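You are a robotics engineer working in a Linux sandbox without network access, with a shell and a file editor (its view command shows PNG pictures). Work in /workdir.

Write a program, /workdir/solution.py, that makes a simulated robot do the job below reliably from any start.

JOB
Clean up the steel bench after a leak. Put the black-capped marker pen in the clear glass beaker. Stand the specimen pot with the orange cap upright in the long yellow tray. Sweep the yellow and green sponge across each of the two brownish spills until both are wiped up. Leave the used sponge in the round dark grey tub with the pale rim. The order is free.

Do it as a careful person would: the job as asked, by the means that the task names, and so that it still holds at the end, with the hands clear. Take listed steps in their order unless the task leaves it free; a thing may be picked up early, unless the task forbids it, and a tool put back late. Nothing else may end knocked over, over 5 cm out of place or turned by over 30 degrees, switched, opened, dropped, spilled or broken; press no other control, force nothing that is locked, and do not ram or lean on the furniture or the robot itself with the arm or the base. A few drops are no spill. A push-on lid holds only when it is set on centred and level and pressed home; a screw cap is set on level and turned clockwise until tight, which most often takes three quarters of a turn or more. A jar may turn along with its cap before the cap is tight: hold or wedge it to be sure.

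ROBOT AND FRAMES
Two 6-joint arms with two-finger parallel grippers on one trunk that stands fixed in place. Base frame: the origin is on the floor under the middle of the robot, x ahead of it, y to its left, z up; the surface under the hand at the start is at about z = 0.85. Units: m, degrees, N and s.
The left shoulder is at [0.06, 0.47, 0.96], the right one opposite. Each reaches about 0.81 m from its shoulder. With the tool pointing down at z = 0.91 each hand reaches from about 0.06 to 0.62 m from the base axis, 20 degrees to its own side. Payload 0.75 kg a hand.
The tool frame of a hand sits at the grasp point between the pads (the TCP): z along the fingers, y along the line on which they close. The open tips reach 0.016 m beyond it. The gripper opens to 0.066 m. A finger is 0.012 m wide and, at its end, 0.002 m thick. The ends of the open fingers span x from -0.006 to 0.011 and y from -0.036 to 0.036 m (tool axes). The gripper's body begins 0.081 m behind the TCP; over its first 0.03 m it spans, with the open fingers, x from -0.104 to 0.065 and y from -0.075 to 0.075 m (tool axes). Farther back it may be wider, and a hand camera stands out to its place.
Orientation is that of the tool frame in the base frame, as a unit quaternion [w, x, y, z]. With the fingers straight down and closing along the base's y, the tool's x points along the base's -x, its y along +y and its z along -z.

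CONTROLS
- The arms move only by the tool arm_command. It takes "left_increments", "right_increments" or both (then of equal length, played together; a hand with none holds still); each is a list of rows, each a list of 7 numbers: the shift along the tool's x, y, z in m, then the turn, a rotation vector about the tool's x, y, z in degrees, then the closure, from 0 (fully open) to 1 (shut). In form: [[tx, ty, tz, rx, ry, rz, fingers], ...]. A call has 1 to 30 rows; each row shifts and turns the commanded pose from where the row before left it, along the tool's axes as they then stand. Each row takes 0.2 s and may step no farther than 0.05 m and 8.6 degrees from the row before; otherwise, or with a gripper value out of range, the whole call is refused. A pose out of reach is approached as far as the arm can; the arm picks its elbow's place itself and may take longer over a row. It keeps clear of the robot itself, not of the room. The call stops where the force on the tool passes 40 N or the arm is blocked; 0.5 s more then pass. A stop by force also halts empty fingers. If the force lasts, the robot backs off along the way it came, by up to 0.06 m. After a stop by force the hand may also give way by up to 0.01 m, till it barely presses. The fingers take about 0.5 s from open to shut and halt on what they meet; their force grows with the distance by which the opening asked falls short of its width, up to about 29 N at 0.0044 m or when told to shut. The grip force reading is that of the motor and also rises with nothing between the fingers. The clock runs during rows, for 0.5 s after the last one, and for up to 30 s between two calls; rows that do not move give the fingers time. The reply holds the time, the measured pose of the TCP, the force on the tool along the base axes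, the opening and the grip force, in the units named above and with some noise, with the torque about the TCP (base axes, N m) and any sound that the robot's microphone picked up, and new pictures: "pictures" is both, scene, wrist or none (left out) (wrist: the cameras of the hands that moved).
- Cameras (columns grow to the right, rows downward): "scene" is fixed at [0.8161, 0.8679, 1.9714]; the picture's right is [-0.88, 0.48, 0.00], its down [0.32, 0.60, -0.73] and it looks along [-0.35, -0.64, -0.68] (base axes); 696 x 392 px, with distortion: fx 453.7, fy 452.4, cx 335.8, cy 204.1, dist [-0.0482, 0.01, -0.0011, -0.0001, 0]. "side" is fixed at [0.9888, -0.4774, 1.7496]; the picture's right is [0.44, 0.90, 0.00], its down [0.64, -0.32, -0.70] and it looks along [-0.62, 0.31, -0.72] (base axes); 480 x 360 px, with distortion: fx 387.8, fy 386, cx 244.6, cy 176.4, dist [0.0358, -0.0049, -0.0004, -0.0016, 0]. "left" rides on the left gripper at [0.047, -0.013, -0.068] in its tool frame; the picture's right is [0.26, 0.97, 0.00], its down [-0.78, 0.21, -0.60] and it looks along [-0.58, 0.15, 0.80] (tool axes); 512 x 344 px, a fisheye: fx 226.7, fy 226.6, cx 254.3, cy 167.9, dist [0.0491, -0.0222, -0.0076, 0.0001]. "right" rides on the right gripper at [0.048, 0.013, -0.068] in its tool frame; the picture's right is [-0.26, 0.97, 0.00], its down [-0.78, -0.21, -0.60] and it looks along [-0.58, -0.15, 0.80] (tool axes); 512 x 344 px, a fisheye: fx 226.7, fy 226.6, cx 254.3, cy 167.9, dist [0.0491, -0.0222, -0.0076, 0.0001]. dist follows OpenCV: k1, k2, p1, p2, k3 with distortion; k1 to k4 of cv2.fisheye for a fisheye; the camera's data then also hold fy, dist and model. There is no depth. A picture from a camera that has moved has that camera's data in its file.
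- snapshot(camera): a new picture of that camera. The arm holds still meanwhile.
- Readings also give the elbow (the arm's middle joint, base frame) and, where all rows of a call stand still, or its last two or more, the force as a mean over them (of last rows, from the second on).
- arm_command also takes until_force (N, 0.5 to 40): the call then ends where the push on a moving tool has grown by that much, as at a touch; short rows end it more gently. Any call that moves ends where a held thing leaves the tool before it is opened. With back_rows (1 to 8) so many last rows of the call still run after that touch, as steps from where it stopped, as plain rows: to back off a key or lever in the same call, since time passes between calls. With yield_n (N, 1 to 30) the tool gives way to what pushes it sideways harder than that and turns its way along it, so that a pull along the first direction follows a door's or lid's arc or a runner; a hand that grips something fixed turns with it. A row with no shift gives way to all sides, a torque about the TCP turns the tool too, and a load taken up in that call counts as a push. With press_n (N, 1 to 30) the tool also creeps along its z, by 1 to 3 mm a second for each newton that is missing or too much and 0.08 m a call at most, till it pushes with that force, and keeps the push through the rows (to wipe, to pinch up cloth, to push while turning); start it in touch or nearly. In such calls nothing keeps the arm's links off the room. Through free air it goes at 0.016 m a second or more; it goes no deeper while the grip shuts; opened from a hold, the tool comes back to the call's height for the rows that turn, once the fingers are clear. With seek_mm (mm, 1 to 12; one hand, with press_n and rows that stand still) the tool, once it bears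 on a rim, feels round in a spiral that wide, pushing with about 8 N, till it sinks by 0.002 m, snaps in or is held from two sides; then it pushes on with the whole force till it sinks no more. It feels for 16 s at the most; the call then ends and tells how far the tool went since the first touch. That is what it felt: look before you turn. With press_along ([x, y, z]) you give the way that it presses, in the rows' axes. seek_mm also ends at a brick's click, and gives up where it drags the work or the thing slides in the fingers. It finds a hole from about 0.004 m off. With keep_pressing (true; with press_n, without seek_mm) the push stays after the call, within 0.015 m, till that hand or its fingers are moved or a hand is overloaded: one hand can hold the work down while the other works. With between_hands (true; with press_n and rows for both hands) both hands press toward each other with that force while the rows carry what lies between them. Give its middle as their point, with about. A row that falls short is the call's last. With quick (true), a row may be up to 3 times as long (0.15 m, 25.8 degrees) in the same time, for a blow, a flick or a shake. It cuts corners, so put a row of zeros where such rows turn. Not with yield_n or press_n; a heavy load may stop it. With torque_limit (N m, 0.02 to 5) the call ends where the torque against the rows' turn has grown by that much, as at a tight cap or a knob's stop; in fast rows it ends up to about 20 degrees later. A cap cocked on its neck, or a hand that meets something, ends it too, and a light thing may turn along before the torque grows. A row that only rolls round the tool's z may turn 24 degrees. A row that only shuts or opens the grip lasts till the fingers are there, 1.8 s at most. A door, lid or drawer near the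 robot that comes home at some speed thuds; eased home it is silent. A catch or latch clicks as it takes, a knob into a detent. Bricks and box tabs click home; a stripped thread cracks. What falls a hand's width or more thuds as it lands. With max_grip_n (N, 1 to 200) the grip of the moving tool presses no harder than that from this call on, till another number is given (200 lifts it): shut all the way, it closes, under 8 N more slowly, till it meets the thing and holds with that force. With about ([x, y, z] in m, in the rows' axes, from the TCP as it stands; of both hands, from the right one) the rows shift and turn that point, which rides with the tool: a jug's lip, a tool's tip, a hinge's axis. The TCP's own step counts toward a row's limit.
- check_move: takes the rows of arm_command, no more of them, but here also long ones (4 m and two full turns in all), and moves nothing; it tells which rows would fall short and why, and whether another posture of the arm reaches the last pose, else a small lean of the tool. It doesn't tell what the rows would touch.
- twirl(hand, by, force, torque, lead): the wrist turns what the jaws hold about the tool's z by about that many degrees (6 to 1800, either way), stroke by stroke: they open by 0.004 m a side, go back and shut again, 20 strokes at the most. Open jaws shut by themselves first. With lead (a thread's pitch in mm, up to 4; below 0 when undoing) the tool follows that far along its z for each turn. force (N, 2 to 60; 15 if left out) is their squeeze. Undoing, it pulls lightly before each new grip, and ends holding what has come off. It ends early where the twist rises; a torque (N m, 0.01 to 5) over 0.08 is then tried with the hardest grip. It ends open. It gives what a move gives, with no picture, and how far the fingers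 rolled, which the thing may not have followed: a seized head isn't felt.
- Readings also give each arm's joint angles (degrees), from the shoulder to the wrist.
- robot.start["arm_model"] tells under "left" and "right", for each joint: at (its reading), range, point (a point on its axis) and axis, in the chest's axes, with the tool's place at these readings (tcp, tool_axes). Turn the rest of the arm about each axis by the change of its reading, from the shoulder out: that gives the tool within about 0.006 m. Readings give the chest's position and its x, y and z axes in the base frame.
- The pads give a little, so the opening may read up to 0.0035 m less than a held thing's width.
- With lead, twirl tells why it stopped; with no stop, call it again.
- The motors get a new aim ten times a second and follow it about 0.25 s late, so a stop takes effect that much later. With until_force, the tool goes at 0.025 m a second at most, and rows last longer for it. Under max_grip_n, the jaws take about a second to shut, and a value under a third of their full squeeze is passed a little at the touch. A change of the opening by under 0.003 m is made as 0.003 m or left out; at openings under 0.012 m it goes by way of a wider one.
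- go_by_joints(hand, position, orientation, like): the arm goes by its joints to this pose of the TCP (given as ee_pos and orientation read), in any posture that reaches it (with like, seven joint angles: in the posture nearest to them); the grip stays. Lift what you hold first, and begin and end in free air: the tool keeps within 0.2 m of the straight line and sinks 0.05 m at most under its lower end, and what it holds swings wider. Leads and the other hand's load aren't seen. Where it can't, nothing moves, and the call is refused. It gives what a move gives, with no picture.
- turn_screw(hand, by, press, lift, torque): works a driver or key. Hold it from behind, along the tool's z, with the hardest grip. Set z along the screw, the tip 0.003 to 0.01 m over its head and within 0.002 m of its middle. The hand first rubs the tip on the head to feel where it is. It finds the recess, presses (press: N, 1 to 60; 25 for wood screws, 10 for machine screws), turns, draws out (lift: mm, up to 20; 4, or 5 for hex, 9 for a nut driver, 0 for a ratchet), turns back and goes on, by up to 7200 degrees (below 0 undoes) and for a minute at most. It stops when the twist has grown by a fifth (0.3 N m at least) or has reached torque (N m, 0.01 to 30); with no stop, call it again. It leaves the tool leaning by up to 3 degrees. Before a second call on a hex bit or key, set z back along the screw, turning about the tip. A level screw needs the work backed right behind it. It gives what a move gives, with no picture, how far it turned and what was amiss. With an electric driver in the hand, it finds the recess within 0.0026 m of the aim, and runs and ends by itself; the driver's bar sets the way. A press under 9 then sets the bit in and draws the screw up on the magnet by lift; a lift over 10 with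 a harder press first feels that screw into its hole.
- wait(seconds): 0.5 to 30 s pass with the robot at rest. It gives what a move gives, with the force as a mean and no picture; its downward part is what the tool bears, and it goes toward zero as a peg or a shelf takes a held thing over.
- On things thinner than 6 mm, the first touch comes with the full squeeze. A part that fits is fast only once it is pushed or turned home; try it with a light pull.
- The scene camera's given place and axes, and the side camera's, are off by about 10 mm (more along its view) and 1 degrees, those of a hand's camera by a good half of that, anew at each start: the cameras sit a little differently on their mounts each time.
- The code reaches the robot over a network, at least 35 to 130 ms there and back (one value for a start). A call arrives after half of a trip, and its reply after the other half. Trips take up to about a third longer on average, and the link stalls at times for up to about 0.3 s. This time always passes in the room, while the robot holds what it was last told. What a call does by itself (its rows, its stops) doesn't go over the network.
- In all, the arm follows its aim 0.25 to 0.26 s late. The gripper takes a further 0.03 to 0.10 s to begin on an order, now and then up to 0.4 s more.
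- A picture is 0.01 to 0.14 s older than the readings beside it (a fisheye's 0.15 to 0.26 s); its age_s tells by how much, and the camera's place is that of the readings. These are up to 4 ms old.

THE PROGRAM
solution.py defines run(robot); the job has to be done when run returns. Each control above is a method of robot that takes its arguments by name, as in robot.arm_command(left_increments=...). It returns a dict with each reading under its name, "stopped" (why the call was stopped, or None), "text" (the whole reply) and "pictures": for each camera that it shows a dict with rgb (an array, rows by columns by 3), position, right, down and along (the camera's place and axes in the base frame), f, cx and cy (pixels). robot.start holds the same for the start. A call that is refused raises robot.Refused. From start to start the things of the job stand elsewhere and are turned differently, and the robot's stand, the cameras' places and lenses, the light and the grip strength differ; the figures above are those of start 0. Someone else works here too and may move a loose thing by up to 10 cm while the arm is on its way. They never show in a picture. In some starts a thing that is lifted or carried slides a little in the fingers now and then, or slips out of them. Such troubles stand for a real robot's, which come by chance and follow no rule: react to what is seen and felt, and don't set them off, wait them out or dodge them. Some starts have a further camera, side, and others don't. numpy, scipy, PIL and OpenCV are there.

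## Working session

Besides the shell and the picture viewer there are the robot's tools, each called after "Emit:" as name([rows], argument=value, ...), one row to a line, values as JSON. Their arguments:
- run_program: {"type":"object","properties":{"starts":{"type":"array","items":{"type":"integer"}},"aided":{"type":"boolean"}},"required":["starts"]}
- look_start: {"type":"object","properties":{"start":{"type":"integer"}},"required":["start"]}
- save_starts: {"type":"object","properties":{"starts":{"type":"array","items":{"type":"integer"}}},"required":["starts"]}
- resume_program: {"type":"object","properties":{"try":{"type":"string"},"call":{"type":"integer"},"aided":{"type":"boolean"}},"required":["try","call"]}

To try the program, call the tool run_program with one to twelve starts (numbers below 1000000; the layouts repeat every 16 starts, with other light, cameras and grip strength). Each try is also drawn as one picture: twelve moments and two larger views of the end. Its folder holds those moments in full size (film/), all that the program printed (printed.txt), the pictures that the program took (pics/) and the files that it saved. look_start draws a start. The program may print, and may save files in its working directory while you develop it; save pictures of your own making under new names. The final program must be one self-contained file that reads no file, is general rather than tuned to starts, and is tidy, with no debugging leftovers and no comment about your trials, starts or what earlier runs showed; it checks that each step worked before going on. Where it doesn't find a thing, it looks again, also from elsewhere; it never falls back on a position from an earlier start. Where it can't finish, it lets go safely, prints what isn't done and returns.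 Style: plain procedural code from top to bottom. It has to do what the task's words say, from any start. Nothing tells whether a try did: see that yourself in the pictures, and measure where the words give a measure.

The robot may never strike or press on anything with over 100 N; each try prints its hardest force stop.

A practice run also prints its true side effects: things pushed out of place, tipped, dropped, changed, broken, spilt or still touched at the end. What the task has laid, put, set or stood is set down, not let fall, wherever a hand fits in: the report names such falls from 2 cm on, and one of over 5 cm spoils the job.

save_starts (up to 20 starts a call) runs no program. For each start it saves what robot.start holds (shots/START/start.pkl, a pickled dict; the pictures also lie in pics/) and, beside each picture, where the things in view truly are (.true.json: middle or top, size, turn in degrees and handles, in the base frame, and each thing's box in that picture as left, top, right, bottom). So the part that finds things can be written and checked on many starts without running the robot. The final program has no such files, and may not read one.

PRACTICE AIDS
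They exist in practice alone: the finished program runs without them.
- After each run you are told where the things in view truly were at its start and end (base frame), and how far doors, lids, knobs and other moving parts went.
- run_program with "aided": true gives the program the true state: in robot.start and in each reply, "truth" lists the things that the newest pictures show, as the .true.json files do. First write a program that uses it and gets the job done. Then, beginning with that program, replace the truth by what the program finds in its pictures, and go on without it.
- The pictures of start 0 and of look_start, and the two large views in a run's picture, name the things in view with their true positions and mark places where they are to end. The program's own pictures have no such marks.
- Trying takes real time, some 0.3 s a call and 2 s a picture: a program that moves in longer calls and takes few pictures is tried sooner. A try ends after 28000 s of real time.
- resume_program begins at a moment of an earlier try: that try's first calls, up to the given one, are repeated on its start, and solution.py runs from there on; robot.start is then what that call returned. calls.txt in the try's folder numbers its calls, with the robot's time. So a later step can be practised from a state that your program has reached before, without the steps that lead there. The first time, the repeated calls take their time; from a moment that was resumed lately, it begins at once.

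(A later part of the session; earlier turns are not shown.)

```bash
cd /workdir; cat src/40_plan.py src/50_camera.py
```

```text
# ---------------------------------------------------------------- planning round the things on the bench

def grid(xs, ys, zs):
    return np.array([[x, y, z] for x in xs for y in ys for z in zs], float)


def finger_points(width, side):
    """Corners of one finger in tool axes: a wedge that thickens and widens toward the hand."""
    sections = ((TIP, -0.0023, 0.0075, 0.001, 0.003), (-0.004, -0.0093, 0.0117, 0.003, 0.011),
                (-0.026, -0.017, 0.0165, 0.005, 0.02), (-0.04, -0.022, 0.024, 0.006, 0.026),
                (-0.065, -0.031, 0.024, 0.008, 0.034))
    points = np.vstack([grid([x0, x1], [inner, outer], [z]) for z, x0, x1, inner, outer in sections])
    points[:, 1] = side * (points[:, 1] + width / 2)
    return points


BODY_POINTS = np.vstack([
    grid([-0.028, 0.0, 0.028], np.linspace(-0.075, 0.075, 7), [-0.081, -0.111]),    # rail
    grid([-0.104, -0.08, -0.055], [-0.023, 0.0, 0.023], [-0.081, -0.125]),          # bracket
    grid([0.035, 0.063], [-0.026, 0.0, 0.026], [-0.064, -0.1]),                     # camera
    grid([-0.035, 0.035], [-0.035, 0.0, 0.035], [-0.14, -0.17, -0.2, -0.23])])      # wrist


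def block(centre, top, radius=0.0, half=(0.0, 0.0), yaw=0.0):
    """An upright obstacle whose footprint is a rectangle grown by a radius."""
    return {'centre': np.array(centre[:2], float), 'top': top, 'radius': radius, 'half': np.array(half), 'yaw': yaw}


def footprint_gap(points, obstacle):
    d = np.abs((points[..., :2] - obstacle['centre']) @ turn(2, obstacle['yaw'])[:2, :2]) - obstacle['half']
    return np.linalg.norm(np.maximum(d, 0), axis=-1) + np.minimum(d.max(-1), 0) - obstacle['radius']


def clearance(hand, poses, obstacles, width=OPEN, load=None):
    """Least distance of the hand, its forearm and its load from the obstacles; negative if a pose is out of reach."""
    shape = np.vstack([finger_points(width, -1), finger_points(width, 1), BODY_POINTS] + ([] if load is None else [load]))
    points, low, before = [], [], None
    for place, axes in poses:
        q = arm_joints(hand, place, axes)
        if joint_room(q) < 0 or (before is not None and np.abs(q - before).max() > 40):
            return -1.0
        before = q
        _, _, elbow, wrist = arm_pose(hand, q)
        forearm = wrist + np.linspace(0, 1, 8)[:, None] * (elbow - wrist) - 0.045 * UP
        points += [place + shape @ axes.T, forearm]
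        low += [place + BODY_POINTS @ axes.T, forearm]
    points = np.vstack(points)
    least = np.vstack(low)[:, 2].min() - BENCH
    for obstacle in obstacles + [block(SHOULDER[h], 1.0, 0.075) for h in HANDS]:
        side, above = footprint_gap(points, obstacle), points[:, 2] - obstacle['top']
        least = min(least, (np.hypot(np.maximum(side, 0), np.maximum(above, 0))
                            + np.minimum(np.maximum(side, above), 0)).min())
    return least


def within_reach(hand, polar):
    """The polar pose, drawn in or pushed out until the arm holds it with ease."""
    for change in sorted(np.arange(-0.3, 0.2, 0.02), key=abs):
        trial = polar + [change, 0, 0, 0, 0]
        if trial[0] > 0.15 and joint_room(arm_joints(hand, *from_polar(hand, trial))) > 5:
            return trial
    return polar


def route(hand, start, goal, blocks, width=OPEN, load=None):
    """The lowest way between two poses that keeps well clear, else the clearest one, and its clearance."""
    a, b = to_polar(hand, start), to_polar(hand, goal)
    blocks = blocks + [block([0, 0], BENCH - 0.01, 2.0)]
    wanted = max(min([0.035] + [clearance(hand, [p], blocks, width, load) - 0.002 for p in (start, goal)]), 0.01)
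    options = [[a, b]]
    for height in (0.94, 0.98, 1.02, 1.06, 1.1, 1.14):
        over = [within_reach(hand, np.array([p[0], p[1], max(p[2], height), p[3], p[4]])) for p in (a, b)]
        options.append([a, *over, b])
        for distance in (0.42, 0.32):
            inner = [within_reach(hand, np.array([distance, *p[1:]])) for p in over]
            upright = [within_reach(hand, np.array([distance, *p[1:4], 0.0])) for p in over]
            options += [[a, over[0], *inner, over[1], b], [a, over[0], *upright, over[1], b]]
    best = [], -1.0
    for corners in options:
        poses = swing(hand, corners)
        room = clearance(hand, poses[1:] or poses, blocks, width, load)
        if room >= wanted:
            return poses, room
        if room > best[1]:
            best = poses, room
    return best


def strain(hand, poses, blocks, width=OPEN, load=None):
    """What it costs to work at these poses: for little room, a joint near its end and a nearly straight arm."""
    joints = np.array([arm_joints(hand, *pose) for pose in poses])
    spare = joint_room(joints)
    room = clearance(hand, poses, blocks, width, load) if spare > 2 else -1.0
    if room < 0.004:
        return np.inf
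    return (max(0.036 - room, 0) / 0.01) ** 2 + (max(14 - spare, 0) / 7) ** 2 + (max(62 - joints[:, 2].min(), 0) / 10) ** 2
# ---------------------------------------------------------------- cameras

def unit(v):
    return v / np.linalg.norm(v, axis=-1, keepdims=True)


def project(pic, points):
    c = (points - pic['at']) @ pic['axes']
    off = np.hypot(c[..., 0], c[..., 1]) + 1e-9
    radius = np.interp(np.arctan2(off, c[..., 2]), pic['angles'], pic['radii'], right=9.0)
    return c[..., :2] * (radius / off)[..., None] * pic['focal'] + pic['middle']


def sample(image, pixels, outside=0):
    pixels = pixels.astype(np.float32)
    return cv2.remap(image, pixels[..., 0], pixels[..., 1], cv2.INTER_LINEAR, borderValue=outside)


def silhouette(points, eye):
    """The corners of a convex body's outline, in order, as seen from the eye."""
    d = unit(points - eye)
    z = unit(d.mean(0))
    x = unit(np.cross(z, [0.31, 0.83, 0.46]))
    flat = np.column_stack([d @ x, d @ np.cross(z, x)]) / np.maximum(d @ z, 0.02)[:, None]
    return points[cv2.convexHull(flat.astype(np.float32), returnPoints=False).ravel()]


def covered(pic, points, margin=2):
    """The pixels that a convex body covers."""
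    corners = (silhouette(points, pic['at']) - pic['at']) @ pic['axes']
    planes = np.cross(corners, np.roll(corners, -1, 0)).astype(np.float32)
    inside = (pic['rays'] @ planes.T > 0).all(-1)
    return cv2.dilate(inside.astype(np.uint8), np.ones((2 * margin + 1,) * 2, np.uint8)) > 0


def read_picture(raw):
    """A camera's geometry, with its picture white-balanced."""
    u, _, v = np.linalg.svd(np.column_stack([raw['right'], raw['down'], raw['along']]))
    k = raw.get('dist', np.zeros(5))
    fisheye = raw.get('model') == 'fisheye'
    angles = np.linspace(0, 1.3 if fisheye else 1.05, 500)
    t = angles if fisheye else np.tan(angles)
    radii = t * np.polyval([k[3], k[2], k[1], k[0], 1] if fisheye else [k[4], k[1], k[0], 1], t * t)
    focal, middle = np.array([raw['f'], raw.get('fy', raw['f'])]), np.array([raw['cx'], raw['cy']])
    rgb = np.asarray(raw['rgb'], np.float32)
    flat = (np.stack(np.meshgrid(np.arange(rgb.shape[1]), np.arange(rgb.shape[0])), -1) - middle) / focal
    off = np.linalg.norm(flat, axis=-1) + 1e-9
    angle = np.interp(off, radii, angles)
    rays = np.dstack([flat * (np.sin(angle) / off)[..., None], np.cos(angle)]).astype(np.float32)
    high, low = rgb.max(-1), rgb.min(-1)
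    grey = (high > 90) & (high < 240) & (low > 0.8 * high)
    if grey.sum() > 500:
        cast = np.median(rgb[grey] / rgb[grey].mean(-1, keepdims=True), 0)
        rgb = np.minimum(rgb / cast, 255 / cast.max())
    return {'at': np.array(raw['position'], float), 'axes': u @ v, 'angles': angles, 'radii': radii, 'focal': focal,
            'middle': middle, 'rays': rays, 'rgb': cv2.GaussianBlur(rgb, (0, 0), 0.7),
            'hidden': (off > 1.11) & fisheye, 'hand': None}


def foam_mask(pic, expected):
    """A squeezed sponge has no fixed shape: its pixels are the patch of its colours that fills most of its place."""
    labels = cv2.connectedComponents(np.uint8(colour_score(pic, 'foam') > 0.55))[1]
    counts = np.bincount(labels[expected], minlength=2)[1:]
    if counts.max() < 0.2 * expected.sum():
        return expected
    mask = np.zeros(labels.shape, np.uint8)
    cv2.fillConvexPoly(mask, cv2.convexHull(cv2.findNonZero(np.uint8(labels == counts.argmax() + 1))), 1)
    return cv2.dilate(mask, np.ones((11, 11), np.uint8)) > 0


def attach_to_hand(pic, hand):
    """Correct a hand camera's place by its measured mount, and mask the fingers and what they hold."""
    place, axes = tcp(hand)
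    shift, twist = rig[hand]['mount']
    pic.update(hand=hand, at=pic['at'] + axes @ shift, axes=axes @ twist @ axes.T @ pic['axes'])
    for side in (-1, 1):
        points = place + finger_points(opening(hand), side) @ axes.T
        pic['hidden'] = pic['hidden'] | covered(pic, points[:12]) | covered(pic, points[8:], 4)
    pic['fingers'] = pic['hidden']
    held = rig[hand]['held']
    if held:
        load = covered(pic, place + load_points(held) @ axes.T, 3)
        pic['hidden'] = pic['hidden'] | (foam_mask(pic, load) if held['name'] == 'sponge' else load)
    rig[hand]['view'] = dict(pic, at=(pic['at'] - place) @ axes, axes=axes.T @ pic['axes'])
    return pic


def share_in_view(hand, pose, points):
    """The share of the points that the hand's camera would see from a pose, past its fingers and its load."""
    view = rig[hand]['view']
    return (sample(np.float32(view['hidden']), project(view, (points - pose[0]) @ pose[1])[None], 1) == 0).mean()


def snapshot(camera):
    rig['reply'] = rig['robot'].wait(seconds=0.5)
    return read_picture(rig['robot'].snapshot(camera=camera)['pictures'][camera])


def look(camera):
    pic = snapshot(camera)
    return attach_to_hand(pic, camera) if camera in HANDS else pic


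# ---------------------------------------------------------------- fitting outlines

def outline_of(*bodies, count=80):
    """For convex bodies: a function that gives points and tangents along their outline from an eye."""
    def outline(eye):
        points, tangents = [], []
        for body in bodies:
            corners = silhouette(body, eye)
            sides = np.roll(corners, -1, 0) - corners
            rays = unit(corners - eye)
            ends = np.r_[0, np.cumsum(np.linalg.norm(np.roll(rays, -1, 0) - rays, axis=1) + 1e-9)]
            n = count // len(bodies)
            at = np.interp((np.arange(n) + 0.5) / n * ends[-1], ends, np.arange(len(ends)))
            i = at.astype(int)
            points.append(corners[i] + (at - i)[:, None] * sides[i])
            tangents.append(unit(sides[i]))
        return np.vstack(points), np.vstack(tangents)
    return outline


def fit_outline(pic, score, outline, centre, axes, spread, reaches=(12, 7, 4, 2), contrast=0.25, line=False):
    """Move a body until its outline lies where the score drops (or, with line, peaks).

    The spread tells how far it is expected to shift (m) and to turn (degrees) about each base axis. Returns its
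    pose, the share of the outline that is in view, and the share of that which the picture bears out.
    """
    hidden = pic['hidden'].astype(np.float32)
    spread = np.r_[spread[:3], np.radians(spread[3:])]
    change = np.zeros(6)

    def placed(x, points):
        return centre + x[:3] + points @ (Rotation.from_rotvec(x[3:]).as_matrix() @ axes).T

    for span in reaches:
        now = Rotation.from_rotvec(change[3:]).as_matrix() @ axes
        points, tangents = outline((pic['at'] - centre - change[:3]) @ now)
        pixels = project(pic, placed(change, points))
        ahead = project(pic, placed(change, points + 1e-4 * tangents)) - pixels
        normals = unit(ahead[:, ::-1] * [1, -1] + 1e-12)
        steps = np.arange(-span - 2, span + 2.1, 0.5)
        track = pixels[:, None] + steps[:, None] * normals[:, None]
        profile, blocked = sample(score, track), sample(hidden, track, 1) > 0
        if line:
            edge = profile[:, 4:-4]
        else:
            edge = (profile[:, :-8] + profile[:, 2:-6] - profile[:, 6:-2] - profile[:, 8:]) / 2
        blocked = blocked[:, :-8] | blocked[:, 4:-4] | blocked[:, 8:]
        edge = np.where(blocked, 0, edge)
        best = (edge * (1 - 0.3 * (steps[4:-4] / span) ** 2)).argmax(1)
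        in_view = ~blocked[:, 2 * span]
        found = edge[np.arange(len(best)), best] > contrast
        if not line:
            colours = sample(pic['rgb'], track)
            slope = np.linalg.norm(colours[:, 2:-6] - colours[:, 6:-2], axis=-1)
            best = (slope * (np.abs(np.arange(slope.shape[1]) - best[:, None]) <= 2)).argmax(1)
        edges = pixels + steps[4:-4][best, None] * normals
        if found.sum() < 6:
            return {'centre': centre, 'axes': axes, 'in_view': in_view.mean(), 'support': 0.0}

        def misses(x):
            return ((project(pic, placed(x, points)) - edges) * normals).sum(1)

        def residuals(x):
            miss = misses(x)[found]
            soft = max(0.7, span / 3)
            return np.r_[np.sign(miss) * np.sqrt(np.log1p((miss / soft) ** 2)), x / spread]

        change = least_squares(residuals, change, x_scale=spread, method='lm', max_nfev=70).x
    good = found & in_view & (np.abs(misses(change)) < 1.5)
    return {'centre': centre + change[:3], 'axes': Rotation.from_rotvec(change[3:]).as_matrix() @ axes,
            'in_view': in_view.mean(), 'support': good.sum() / max(in_view.sum(), 1)}


def fingertip_outline(width):
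    """Points and tangents along the edges by which the hand's camera sees the two fingertips."""
    points, tangents = [], []
    for side in (-1, 1):
        corners = np.array([[0.0145, 0.0181, -0.0218], [0.0065, 0.003, TIP], [0.0065, 0.001, TIP],
                            [-0.0033, 0.001, TIP], [-0.0269, 0.0072, -0.0518]]) + [0.001, width / 2, 0]
        corners[:, 1] *= side
        for i, shares in ((0, np.linspace(0, 0.93, 16)), (2, np.linspace(0.15, 0.85, 8)), (3, np.linspace(0.05, 1, 20))):
            edge = corners[i + 1] - corners[i]
            points += [corners[i] + t * edge for t in shares]
            tangents += [unit(-side * edge)] * len(shares)
    return np.array(points), np.array(tangents)


def measure_mount(hand, pics):
    """Find from the open fingers how the hand's camera really sits. The last picture is of the present pose."""
    place, axes = tcp(hand)
    pic = dict(pics[-1], at=(pics[-1]['at'] - place) @ axes, axes=axes.T @ pics[-1]['axes'])
    brightest = np.max([p['rgb'].max(-1) for p in pics], 0)
    dark = np.clip((140 - brightest) / 60, 0, 1)
    points, tangents = fingertip_outline(opening(hand))
    fits = [fit_outline(pic, dark, lambda eye: (points - pic['at'], tangents), pic['at'] + [dx, 0, dz], np.eye(3),
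                        [0.01, 0.01, 0.015, 0.5, 0.5, 0.5], (30, 20, 12, 6, 3, 2))
            for dx in (-0.005, 0.005) for dz in (-0.008, 0.008)]
    fit = max(fits, key=lambda f: f['support'])
    if fit['support'] > 0.6:
        rig[hand]['mount'] = (pic['at'] - fit['centre']) @ fit['axes'], fit['axes'].T
    return fit['support']
```

```bash
cd /workdir; cat src/60_find.py src/70_track.py src/75_spill.py
```

```text
# ---------------------------------------------------------------- finding the things

def ring(radius, zs=(0.0,), count=40):
    a = np.linspace(0, 2 * np.pi, count, endpoint=False)
    return np.vstack([np.column_stack([radius * np.cos(a), radius * np.sin(a), np.full(count, z)]) for z in zs])


def rounded_box(length, width, zs, radius):
    corners = grid([radius - length / 2, length / 2 - radius], [radius - width / 2, width / 2 - radius], [0.0])
    return np.vstack([ring(radius, zs, 16) + corner for corner in corners])


def rod(radius, xs):
    return ring(radius, xs, 20)[:, [2, 0, 1]]


# The forms in which the things can rest on the bench, and the height of each one's origin. Its x is along its length.
HEIGHT = {'sponge': 0.882, 'sponge on edge': 0.915, 'pot': 0.9145, 'lying pot': 0.871, 'pen': 0.859, 'beaker': 0.945,
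          'tray': 0.886, 'tub': 0.99, 'rack': 0.9}
SPONGE_PAD = rounded_box(0.095, 0.065, (-0.007, 0.0), 0.007)
SPONGE = rounded_box(0.095, 0.065, (-0.032, 0.0), 0.007)
SPONGE_ON_EDGE = rounded_box(0.095, 0.032, (-0.065, 0.0), 0.004)
POT_CAP = ring(0.021, (-0.0065, 0.0065))
POT_BODY = ring(0.017, (-0.0645, -0.0065), 16)
PEN = rod(0.009, (-0.0675, 0.0675))
BEAKER_RIM = ring(0.0345)
TRAY = grid(np.linspace(-0.117, 0.117, 9), [-0.0275, 0.0275], [-0.036, 0.0])
TUB_RIM, TUB_MOUTH = ring(0.106), ring(0.076)
RIMS = {'tray': TRAY[TRAY[:, 2] == 0], 'beaker': BEAKER_RIM, 'tub': TUB_MOUTH}
RACK = grid([-0.074, 0.074], [-0.037, 0.037], [-0.05, 0.0])


def ramp(value, low, high):
    return np.clip((value - low) / (high - low), 0, 1)


def colour_score(pic, colour):
    """From 0 to 1: how much each pixel looks like this colour."""
    if colour not in pic:
        hue, saturation, value = cv2.split(cv2.cvtColor(pic['rgb'], cv2.COLOR_RGB2HSV))
        red, green, blue = cv2.split(pic['rgb'])
        if colour == 'green':
            score = ramp(np.minimum(green - red, 1.5 * (green - blue)) / (green + 20), 0.04, 0.26)
        elif colour == 'orange':
            score = ramp(saturation, 0.12, 0.48) * ramp(np.abs(wrap(hue - 22)), 22, 15) * ramp(value, 70, 130)
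        elif colour == 'yellow':
            score = ramp(saturation, 0.25, 0.7) * ramp(np.abs(hue - 46), 18, 11) * ramp(value, 25, 50)
        elif colour == 'foam':
            score = np.maximum(colour_score(pic, 'green'), ramp(saturation, 0.2, 0.5) * ramp(np.abs(hue - 55), 17, 12))
        elif colour == 'blue':
            score = ramp(saturation, 0.25, 0.6) * ramp(np.abs(hue - 217), 20, 12)
        elif colour == 'tan':
            score = ramp(saturation, 0.06, 0.3) * ramp(np.abs(hue - 36), 32, 22) * ramp(value, 80, 120)
        elif colour == 'dark':
            score = np.log(150 / (value + 15))
        else:
            around = cv2.morphologyEx(value, cv2.MORPH_CLOSE, np.ones((9, 9), np.uint8))
            score = ramp(1 - value / (around + 5), 0.04, 0.4) * ramp(value, 20, 50)
        pic[colour] = score.astype(np.float32)
    return pic[colour]


CELL = 0.002
MAP_XY = np.stack(np.meshgrid(np.arange(0.1, 0.8, CELL), np.arange(-0.85, 0.85, CELL)), -1)
OFFSETS = CELL * np.stack(np.meshgrid(np.arange(-24, 25), np.arange(-24, 25)), -1)


def top_view(pic, score, height):
    """The score laid onto the level plane at this height, and where that plane is in view."""
    if height not in pic:
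        points = np.dstack([MAP_XY, np.full(MAP_XY.shape[:2], height)])
        pixels = project(pic, points)
        steep = pic['at'][2] - height > 0.3 * np.linalg.norm(MAP_XY - pic['at'][:2], axis=-1)
        pic[height] = pixels, steep & (sample(pic['hidden'].astype(np.float32), pixels, 1) == 0)
    pixels, in_view = pic[height]
    return sample(score, pixels) * in_view, in_view


def in_work_area(points):
    """Within the arms' reach, and in front of the row of equipment in which the tube rack stands."""
    back = world['rack']['centre'][0] - 0.02 if 'rack' in world else 0.74
    nearest = np.min([np.linalg.norm(points[..., :2] - SHOULDER[h][:2], axis=-1) for h in HANDS], 0)
    return (points[..., 0] < back) & (nearest < 0.78)


def patches(mask, smallest, largest):
    """Connected patches of a top view with an area (m2) in this range: their points, middle and long direction."""
    count, labels, stats, _ = cv2.connectedComponentsWithStats(mask.astype(np.uint8))
    found = []
    for i in sorted(range(1, count), key=lambda i: -stats[i, 4]):
        if smallest < stats[i, 4] * CELL ** 2 < largest:
            points = MAP_XY[labels == i]
            middle, size, angle = cv2.minAreaRect(points.astype(np.float32))
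            found.append({'points': points, 'middle': np.array(middle), 'yaw': angle + 90 * (size[1] > size[0])})
    return found[:8]


def peaks(match, count):
    """The cells of a top view's highest peaks within the work area."""
    match, found = match * in_work_area(MAP_XY), []
    while len(found) < count and match.max() > 0.02:
        found.append(np.unravel_index(match.argmax(), match.shape))
        match[np.linalg.norm(MAP_XY - MAP_XY[found[-1]], axis=-1) < 0.025] = 0
    return found


def mean_over(view, window):
    """A top view averaged over a window, which is given on OFFSETS."""
    return cv2.filter2D(view, -1, np.float32(window) / window.sum())


def mean_over_ring(view, inner, outer):
    radius = np.linalg.norm(OFFSETS, axis=-1)
    return mean_over(view, (radius >= inner) & (radius < outer))


def fit_resting(pic, form, score, outline, middle, yaw, **options):
    """Fit a thing that rests on the bench. Height and tilt give a little, since the camera's pose is not exact."""
    centre = np.array([middle[0], middle[1], HEIGHT[form]])
    give = 0.004 + 0.03 * np.linalg.norm((centre - pic['at'])[:2]) if pic['hand'] else 0.002
    tilt = 1.5 if pic['hand'] else 0.3
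    fit = fit_outline(pic, score, outline, centre, turn(2, yaw), [0.04, 0.04, give, tilt, tilt, 25], **options)
    fit.update(form=form, yaw=bearing(fit['axes'][:, 0]))
    if abs(fit['centre'][2] - centre[2]) > 0.016 + 3 * give or fit['axes'][2, 2] < np.cos(np.radians(11)):
        fit['support'] = 0.0
    return fit


def mean_inside(pic, image, fit, points):
    """Mean of an image over points of a fitted thing, as far as they are in view."""
    pixels = project(pic, fit['centre'] + points @ fit['axes'].T)[None]
    in_view = sample(pic['hidden'].astype(np.float32), pixels, 1) == 0
    return sample(image, pixels)[in_view].mean() if in_view.any() else np.nan


def last_place(name):
    return [(world[name]['centre'], world[name]['yaw'])] if name in world else []


def coloured_candidates(pic, name, form, colour, body, areas, fill=0.5):
    """Fits of a one-coloured body, begun at each patch of its colour and at the place where it last was."""
    score = colour_score(pic, colour)
    view = top_view(pic, score, HEIGHT[form] + body[:, 2].mean())[0]
    mask = cv2.morphologyEx(np.uint8(view > 0.55), cv2.MORPH_CLOSE, np.ones((3, 3), np.uint8))
    seeds = [(p['middle'], p['yaw']) for p in patches(mask, *areas)] + last_place(name)
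    if form == 'pot':
        seeds += [(MAP_XY[cell], 0) for cell in peaks(mean_over_ring(view, 0, 0.019) - 0.7 * mean_over_ring(view, 0.027, 0.035), 3)]
    spans = (25, 14, 8, 4, 2) if pic['hand'] else (6, 4, 2)
    fits = [fit_resting(pic, form, score, outline_of(body), middle, yaw, reaches=spans) for middle, yaw in seeds]
    inner = body.mean(0) + 0.6 * (body - body.mean(0))
    return [f for f in fits if not mean_inside(pic, score, f, inner) < fill]


def sponge_candidates(pic):
    """The sponge is known by its green pad, or by its whole outline where the pad isn't on top."""
    fits = coloured_candidates(pic, 'sponge', 'sponge', 'green', SPONGE_PAD, (0.0015, 0.012), 0.3)
    if not any(f['support'] > 0.8 and f['in_view'] > 0.5 for f in fits):
        for form, body in (('sponge', SPONGE), ('sponge on edge', SPONGE_ON_EDGE)):
            fits += coloured_candidates(pic, 'sponge', form, 'foam', body, (0.002, 0.016))
    return fits


def pen_outline(eye):
    """Points and tangents round the pen's black cap and black plug, where the white barrel doesn't hide them."""
    facing = unit(eye * [0, 1, 1])
    length, side = np.array([1.0, 0, 0]), np.cross([1.0, 0, 0], facing)
    points, tangents = [], []
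    for inner, outer, radius, count in ((0.02, 0.0675, 0.009, 14), (-0.0605, -0.0675, 0.008, 2)):
        way = np.sign(outer)
        beyond = way * (eye[0] - outer) > 0
        for s in (-1, 1):
            points += [x * length + s * radius * side for x in np.linspace(inner, outer, count + 2)[1:-1]]
            tangents += [s * length] * count
        for x, r, flip, sense in ((inner, 0.009, 1, way), (outer, 0.008, -1 if beyond else 1, -way)):
            for a in np.linspace(-1.1, 1.1, 7):
                points.append(x * length + r * (flip * np.cos(a) * facing + np.sin(a) * side))
                tangents.append(sense * (np.cos(a) * side - flip * np.sin(a) * facing))
    return np.array(points), -np.array(tangents)


def looks_like_pen(pic, fit):
    light = pic['rgb'].min(-1)
    cap, barrel = (mean_inside(pic, light, fit, grid(np.linspace(a, b, 8), [-0.005, 0.0, 0.005], [0.004]))
                   for a, b in ((0.03, 0.06), (-0.05, 0.005)))
    return barrel > 110 and cap < 0.65 * barrel


def pen_match(view, yaw):
    """At each place: how far a bar is darker than both its flanks and than a light bar in line with it."""
    bar = mean_over(view, (np.abs(OFFSETS @ turn(2, yaw)[:2, :2]) < [0.017, 0.006]).all(-1))

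    def at(x, y):
        return np.roll(bar, tuple(np.int32(np.round(turn(2, yaw)[:2, :2] @ [-x, -y] / CELL))), (1, 0))

    cap, barrel = at(0.042, 0), np.maximum(at(-0.003, 0), at(-0.04, 0))
    match = np.minimum(cap - np.maximum(at(0.042, -0.02), at(0.042, 0.02)), 0.5 * (cap - barrel))
    return match + np.minimum(np.minimum(at(-0.02, -0.02), at(-0.02, 0.02)) - barrel, 0.4)


def pen_candidates(pic):
    """The pen is a black cap in line with a white barrel and a black plug."""
    dark = colour_score(pic, 'dark')
    view = top_view(pic, dark, HEIGHT['pen'])[0]
    match = np.array([pen_match(view, yaw) for yaw in range(0, 360, 10)])
    seeds = [(MAP_XY[cell], 10 * match[:, cell[0], cell[1]].argmax()) for cell in peaks(match.max(0), 20)]
    seeds = [(middle, yaw) for middle, yaw in seeds
             if looks_like_pen(pic, {'centre': np.r_[middle, HEIGHT['pen']], 'axes': turn(2, yaw)})][:4] + last_place('pen')
    spans = (14, 9, 6, 3, 2) if pic['hand'] else (4, 3, 2)
    fits = [fit_resting(pic, 'pen', dark, pen_outline, middle, yaw, reaches=spans, contrast=0.18) for middle, yaw in seeds]
    return [f for f in fits if looks_like_pen(pic, f)]


def beaker_candidates(pic):
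    """Of the glass only the rim shows well: a thin dark ring with the plain bench behind it."""
    line = colour_score(pic, 'line')
    view = top_view(pic, line, HEIGHT['beaker'])[0]
    match = 2 * mean_over_ring(view, 0.0325, 0.0365) - mean_over_ring(view, 0.023, 0.029) - mean_over_ring(view, 0.04, 0.046)
    seeds = [(MAP_XY[cell], 0) for cell in peaks(match, 4)] + last_place('beaker')
    fits = [fit_resting(pic, 'beaker', line, outline_of(BEAKER_RIM), middle, 0, reaches=(7, 4, 2), line=True)
            for middle, _ in seeds]
    return [f for f in fits if mean_inside(pic, line, f, np.vstack([ring(0.028), ring(0.041)]))
            < 0.35 * mean_inside(pic, line, f, BEAKER_RIM)]


def tub_candidates(pic):
    """The tub is a wide dark mouth inside a pale ring."""
    dark = np.float32(ramp(pic['rgb'].max(-1), 150, 70))
    mask = cv2.morphologyEx(np.uint8(top_view(pic, dark, HEIGHT['tub'])[0] > 0.5), cv2.MORPH_OPEN, np.ones((7, 7), np.uint8))
    seeds = [(p['middle'], 0) for p in patches(mask, 0.005, 0.025)] + last_place('tub')
    spans = (40, 20, 10, 5, 3) if pic['hand'] else (8, 4, 2)
    fits = [fit_resting(pic, 'tub', dark, outline_of(TUB_MOUTH), middle, 0, reaches=spans) for middle, _ in seeds]
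    return [f for f in fits if mean_inside(pic, dark, f, ring(0.092)) < 0.3 and mean_inside(pic, dark, f, ring(0.069)) > 0.7]


def candidates(pic, name):
    if name == 'pot':
        return coloured_candidates(pic, name, name, 'orange', POT_CAP, (0.0006, 0.006))
    if name == 'tray':
        return coloured_candidates(pic, name, name, 'yellow', TRAY, (0.006, 0.05), 0.2)
    if name == 'rack':
        return coloured_candidates(pic, name, name, 'blue', RACK, (0.005, 0.035))
    return {'sponge': sponge_candidates, 'pen': pen_candidates, 'beaker': beaker_candidates, 'tub': tub_candidates}[name](pic)
# ---------------------------------------------------------------- keeping track of the things

SURE = {'rack': 0.6, 'tub': 0.7, 'tray': 0.7, 'beaker': 0.78, 'pot': 0.9, 'sponge': 0.85, 'pen': 0.8}
SYMMETRY = {'rack': 180, 'tray': 180, 'sponge': 180, 'sponge on edge': 180, 'pen': 360, 'lying pot': 360}


def apart(a, b):
    return np.linalg.norm((a['centre'] - b['centre'])[:2])


def turned(a, b):
    """Degrees by which a thing is turned from one sighting to another."""
    return wrap(b['yaw'] - a['yaw'], SYMMETRY[b['form']]) if b['form'] in SYMMETRY else 0.0


def alike(a, b):
    return a['form'] == b['form'] and apart(a, b) < 0.042 and abs(turned(a, b)) < 20


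def resting(form, place, yaw, doubt=0.01):
    return {'form': form, 'centre': np.r_[place[:2], HEIGHT[form]], 'yaw': yaw * (form in SYMMETRY), 'doubt': doubt}


def doubt(pic, point):
    """About how far off a picture places this point."""
    return 0.003 + (0.06 * np.sum((point - pic['at']) ** 2) / (pic['at'][2] - BENCH) if pic['hand'] else 0.022)


def sighting(pic, name):
    """The best fit that convinces on its own, or a fair one that lies where the thing was. Else None."""
    old, good = world.get(name), []
    for fit in candidates(pic, name):
        if name == 'tray' and old and fit['in_view'] < 0.6:     # with its ends hidden it can't be placed lengthways
            fit['centre'] = fit['centre'] - along(fit['yaw']) * ((fit['centre'] - old['centre']) @ along(fit['yaw']))
        fit['expected'] = old is not None and alike(old, fit)
        if fit['expected']:
            convincing = fit['support'] > SURE[name] - 0.2 * min(2 * fit['in_view'], 1) and fit['in_view'] > (0.2 if name == 'tray' else 0.3)
        else:
            convincing = fit['support'] > SURE[name] and fit['in_view'] > 0.8
        if convincing and (name == 'rack' or in_work_area(fit['centre'])):
            good.append(fit)
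    if not good:
        return None
    fit = max(good, key=lambda f: f['support'] * np.sqrt(f['in_view']))
    fit['yaw'] = old['yaw'] + turned(old, fit) if fit['expected'] else fit['yaw'] * (fit['form'] in SYMMETRY)
    fit['doubt'] = doubt(pic, fit['centre']) / fit['in_view']
    return fit


def agree(name, pics):
    """Place a thing where most of the pictures put it."""
    world.pop(name, None)
    fits = [fit for fit in (sighting(pic, name) for pic in pics) if fit]
    groups = [[g for g in fits if alike(f, g)] for f in fits]
    if groups:
        group = max(groups, key=lambda group: sum(f['support'] ** 4 / f['doubt'] for f in group))
        weights = [f['doubt'] ** -2 for f in group]
        centre = np.average([f['centre'] for f in group], 0, weights)
        yaw = group[0]['yaw'] + np.average([turned(group[0], f) for f in group], 0, weights)
        world[name] = resting(group[0]['form'], centre, yaw, sum(weights) ** -0.5)


def refresh(pic, name):
    """Take a thing to be where this picture shows it. Returns the sighting."""
    fit = sighting(pic, name)
    if fit:
        world[name] = dict(world[name], lost=False, **fit)
    return fit


def update(pic, target):
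    """Refresh the target, and any other thing that the picture shows better than before or in a new place."""
    for name in [n for n in SURE if n not in (target, 'rack') and n in world and not world[n].get('away')]:
        old = world[name]
        old['doubt'] *= 1.1
        fit = sighting(pic, name) if np.linalg.norm(old['centre'] - pic['at']) < 0.42 else None
        if fit and (fit['doubt'] < old['doubt'] if fit['expected'] else apart(fit, old) < 0.14):
            world[name] = dict(old, **resting(fit['form'], fit['centre'], fit['yaw'], fit['doubt']))
    return refresh(pic, target)


def obstacles(ignore=()):
    """What stands on the bench, as blocks."""
    sizes = {'tub': (0.99, 0.108, (0, 0)), 'tray': (0.892, 0, (0.122, 0.028)), 'beaker': (0.945, 0.038, (0, 0)),
             'pot': (0.925, 0.021, (0, 0)), 'lying pot': (0.892, 0.021, (0.05, 0)), 'pen': (0.868, 0.009, (0.06, 0)),
             'sponge': (0.882, 0, (0.048, 0.033)), 'sponge on edge': (0.915, 0, (0.048, 0.016))}
    if world.get('beaker', {}).get('filled'):
        sizes['beaker'] = (0.985, 0.065, (0, 0))
    things = [world[name] for name in sizes if name in world and name not in ignore]
    blocks = [block(thing['centre'], *sizes[thing['form']], thing['yaw']) for thing in things if not thing.get('away')]
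    if 'rack' in world:
        x, y = world['rack']['centre'][:2]
        blocks += [block([x, y], 0.957, 0, (0.028, 0.065)),                  # its tubes
                   block([x + 0.46, y], 0.9, 0, (0.5, 1.5)),                 # racks and dishes beside it
                   block([x + 0.44, y - 0.48], 0.885, 0, (0.5, 0.09)),       # turntable
                   block([x + 0.56, y], 1.0, 0, (0.5, 1.5)),                 # instruments behind
                   block([x + 0.48, y - 1.08], 1.2, 0, (0.5, 0.5))]          # wire loops and incubator
    return blocks
# ---------------------------------------------------------------- finding the spills

def stains(pic, level, smallest):
    """Brownish patches on the bare bench."""
    score = colour_score(pic, 'tan').copy()
    for name, radius, top in (('pot', 0.035, 0.925), ('sponge', 0.068, 0.915), ('tub', 0.12, 0.995)):
        if name in world and not world[name].get('away'):
            score[covered(pic, np.r_[world[name]['centre'][:2], 0] + ring(radius, (BENCH - 0.02, top), 12))] = 0
    view, in_view = top_view(pic, score, BENCH)
    mask = (view > level) & in_work_area(MAP_XY + [0.04, 0])
    if 'tray' in world:
        mask &= footprint_gap(MAP_XY, block(world['tray']['centre'], 0, 0, (0.122, 0.028), world['tray']['yaw'])) > 0.05
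    found = patches(cv2.morphologyEx(np.uint8(mask), cv2.MORPH_CLOSE, np.ones((5, 5), np.uint8)), smallest, 0.01)
    unseen = MAP_XY[cv2.morphologyEx(np.uint8(in_view), cv2.MORPH_GRADIENT, np.ones((3, 3), np.uint8)) > 0]
    for patch in found:
        patch['whole'] = np.linalg.norm(unseen[:, None] - patch['points'][::7], axis=-1).min(initial=1) > 0.006
        patch['doubt'] = doubt(pic, np.r_[patch['middle'], BENCH])
    return found


def find_spills(pics):
    """The two brownish patches on which the pictures agree best, each as the points that it covers."""
    found = [patch for pic in pics for patch in stains(pic, 0.45, 0.0008)]
    spills = []
    while found and len(spills) < 2:
        groups = [[q for q in found if np.linalg.norm(q['middle'] - p['middle']) < 0.05] for p in found]
        group = max(groups, key=lambda group: sum(len(p['points']) for p in group))
        weights = [(len(p['points']) / p['doubt']) ** 2 * (1 if p['whole'] else 0.1) for p in group]
        middle = np.average([p['middle'] for p in group], 0, weights)
        best = group[np.argmax(weights)]
        spills.append(best['points'] + middle - best['middle'])
        found = [p for p in found if np.linalg.norm(p['middle'] - middle) > 0.07]
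    return spills
```

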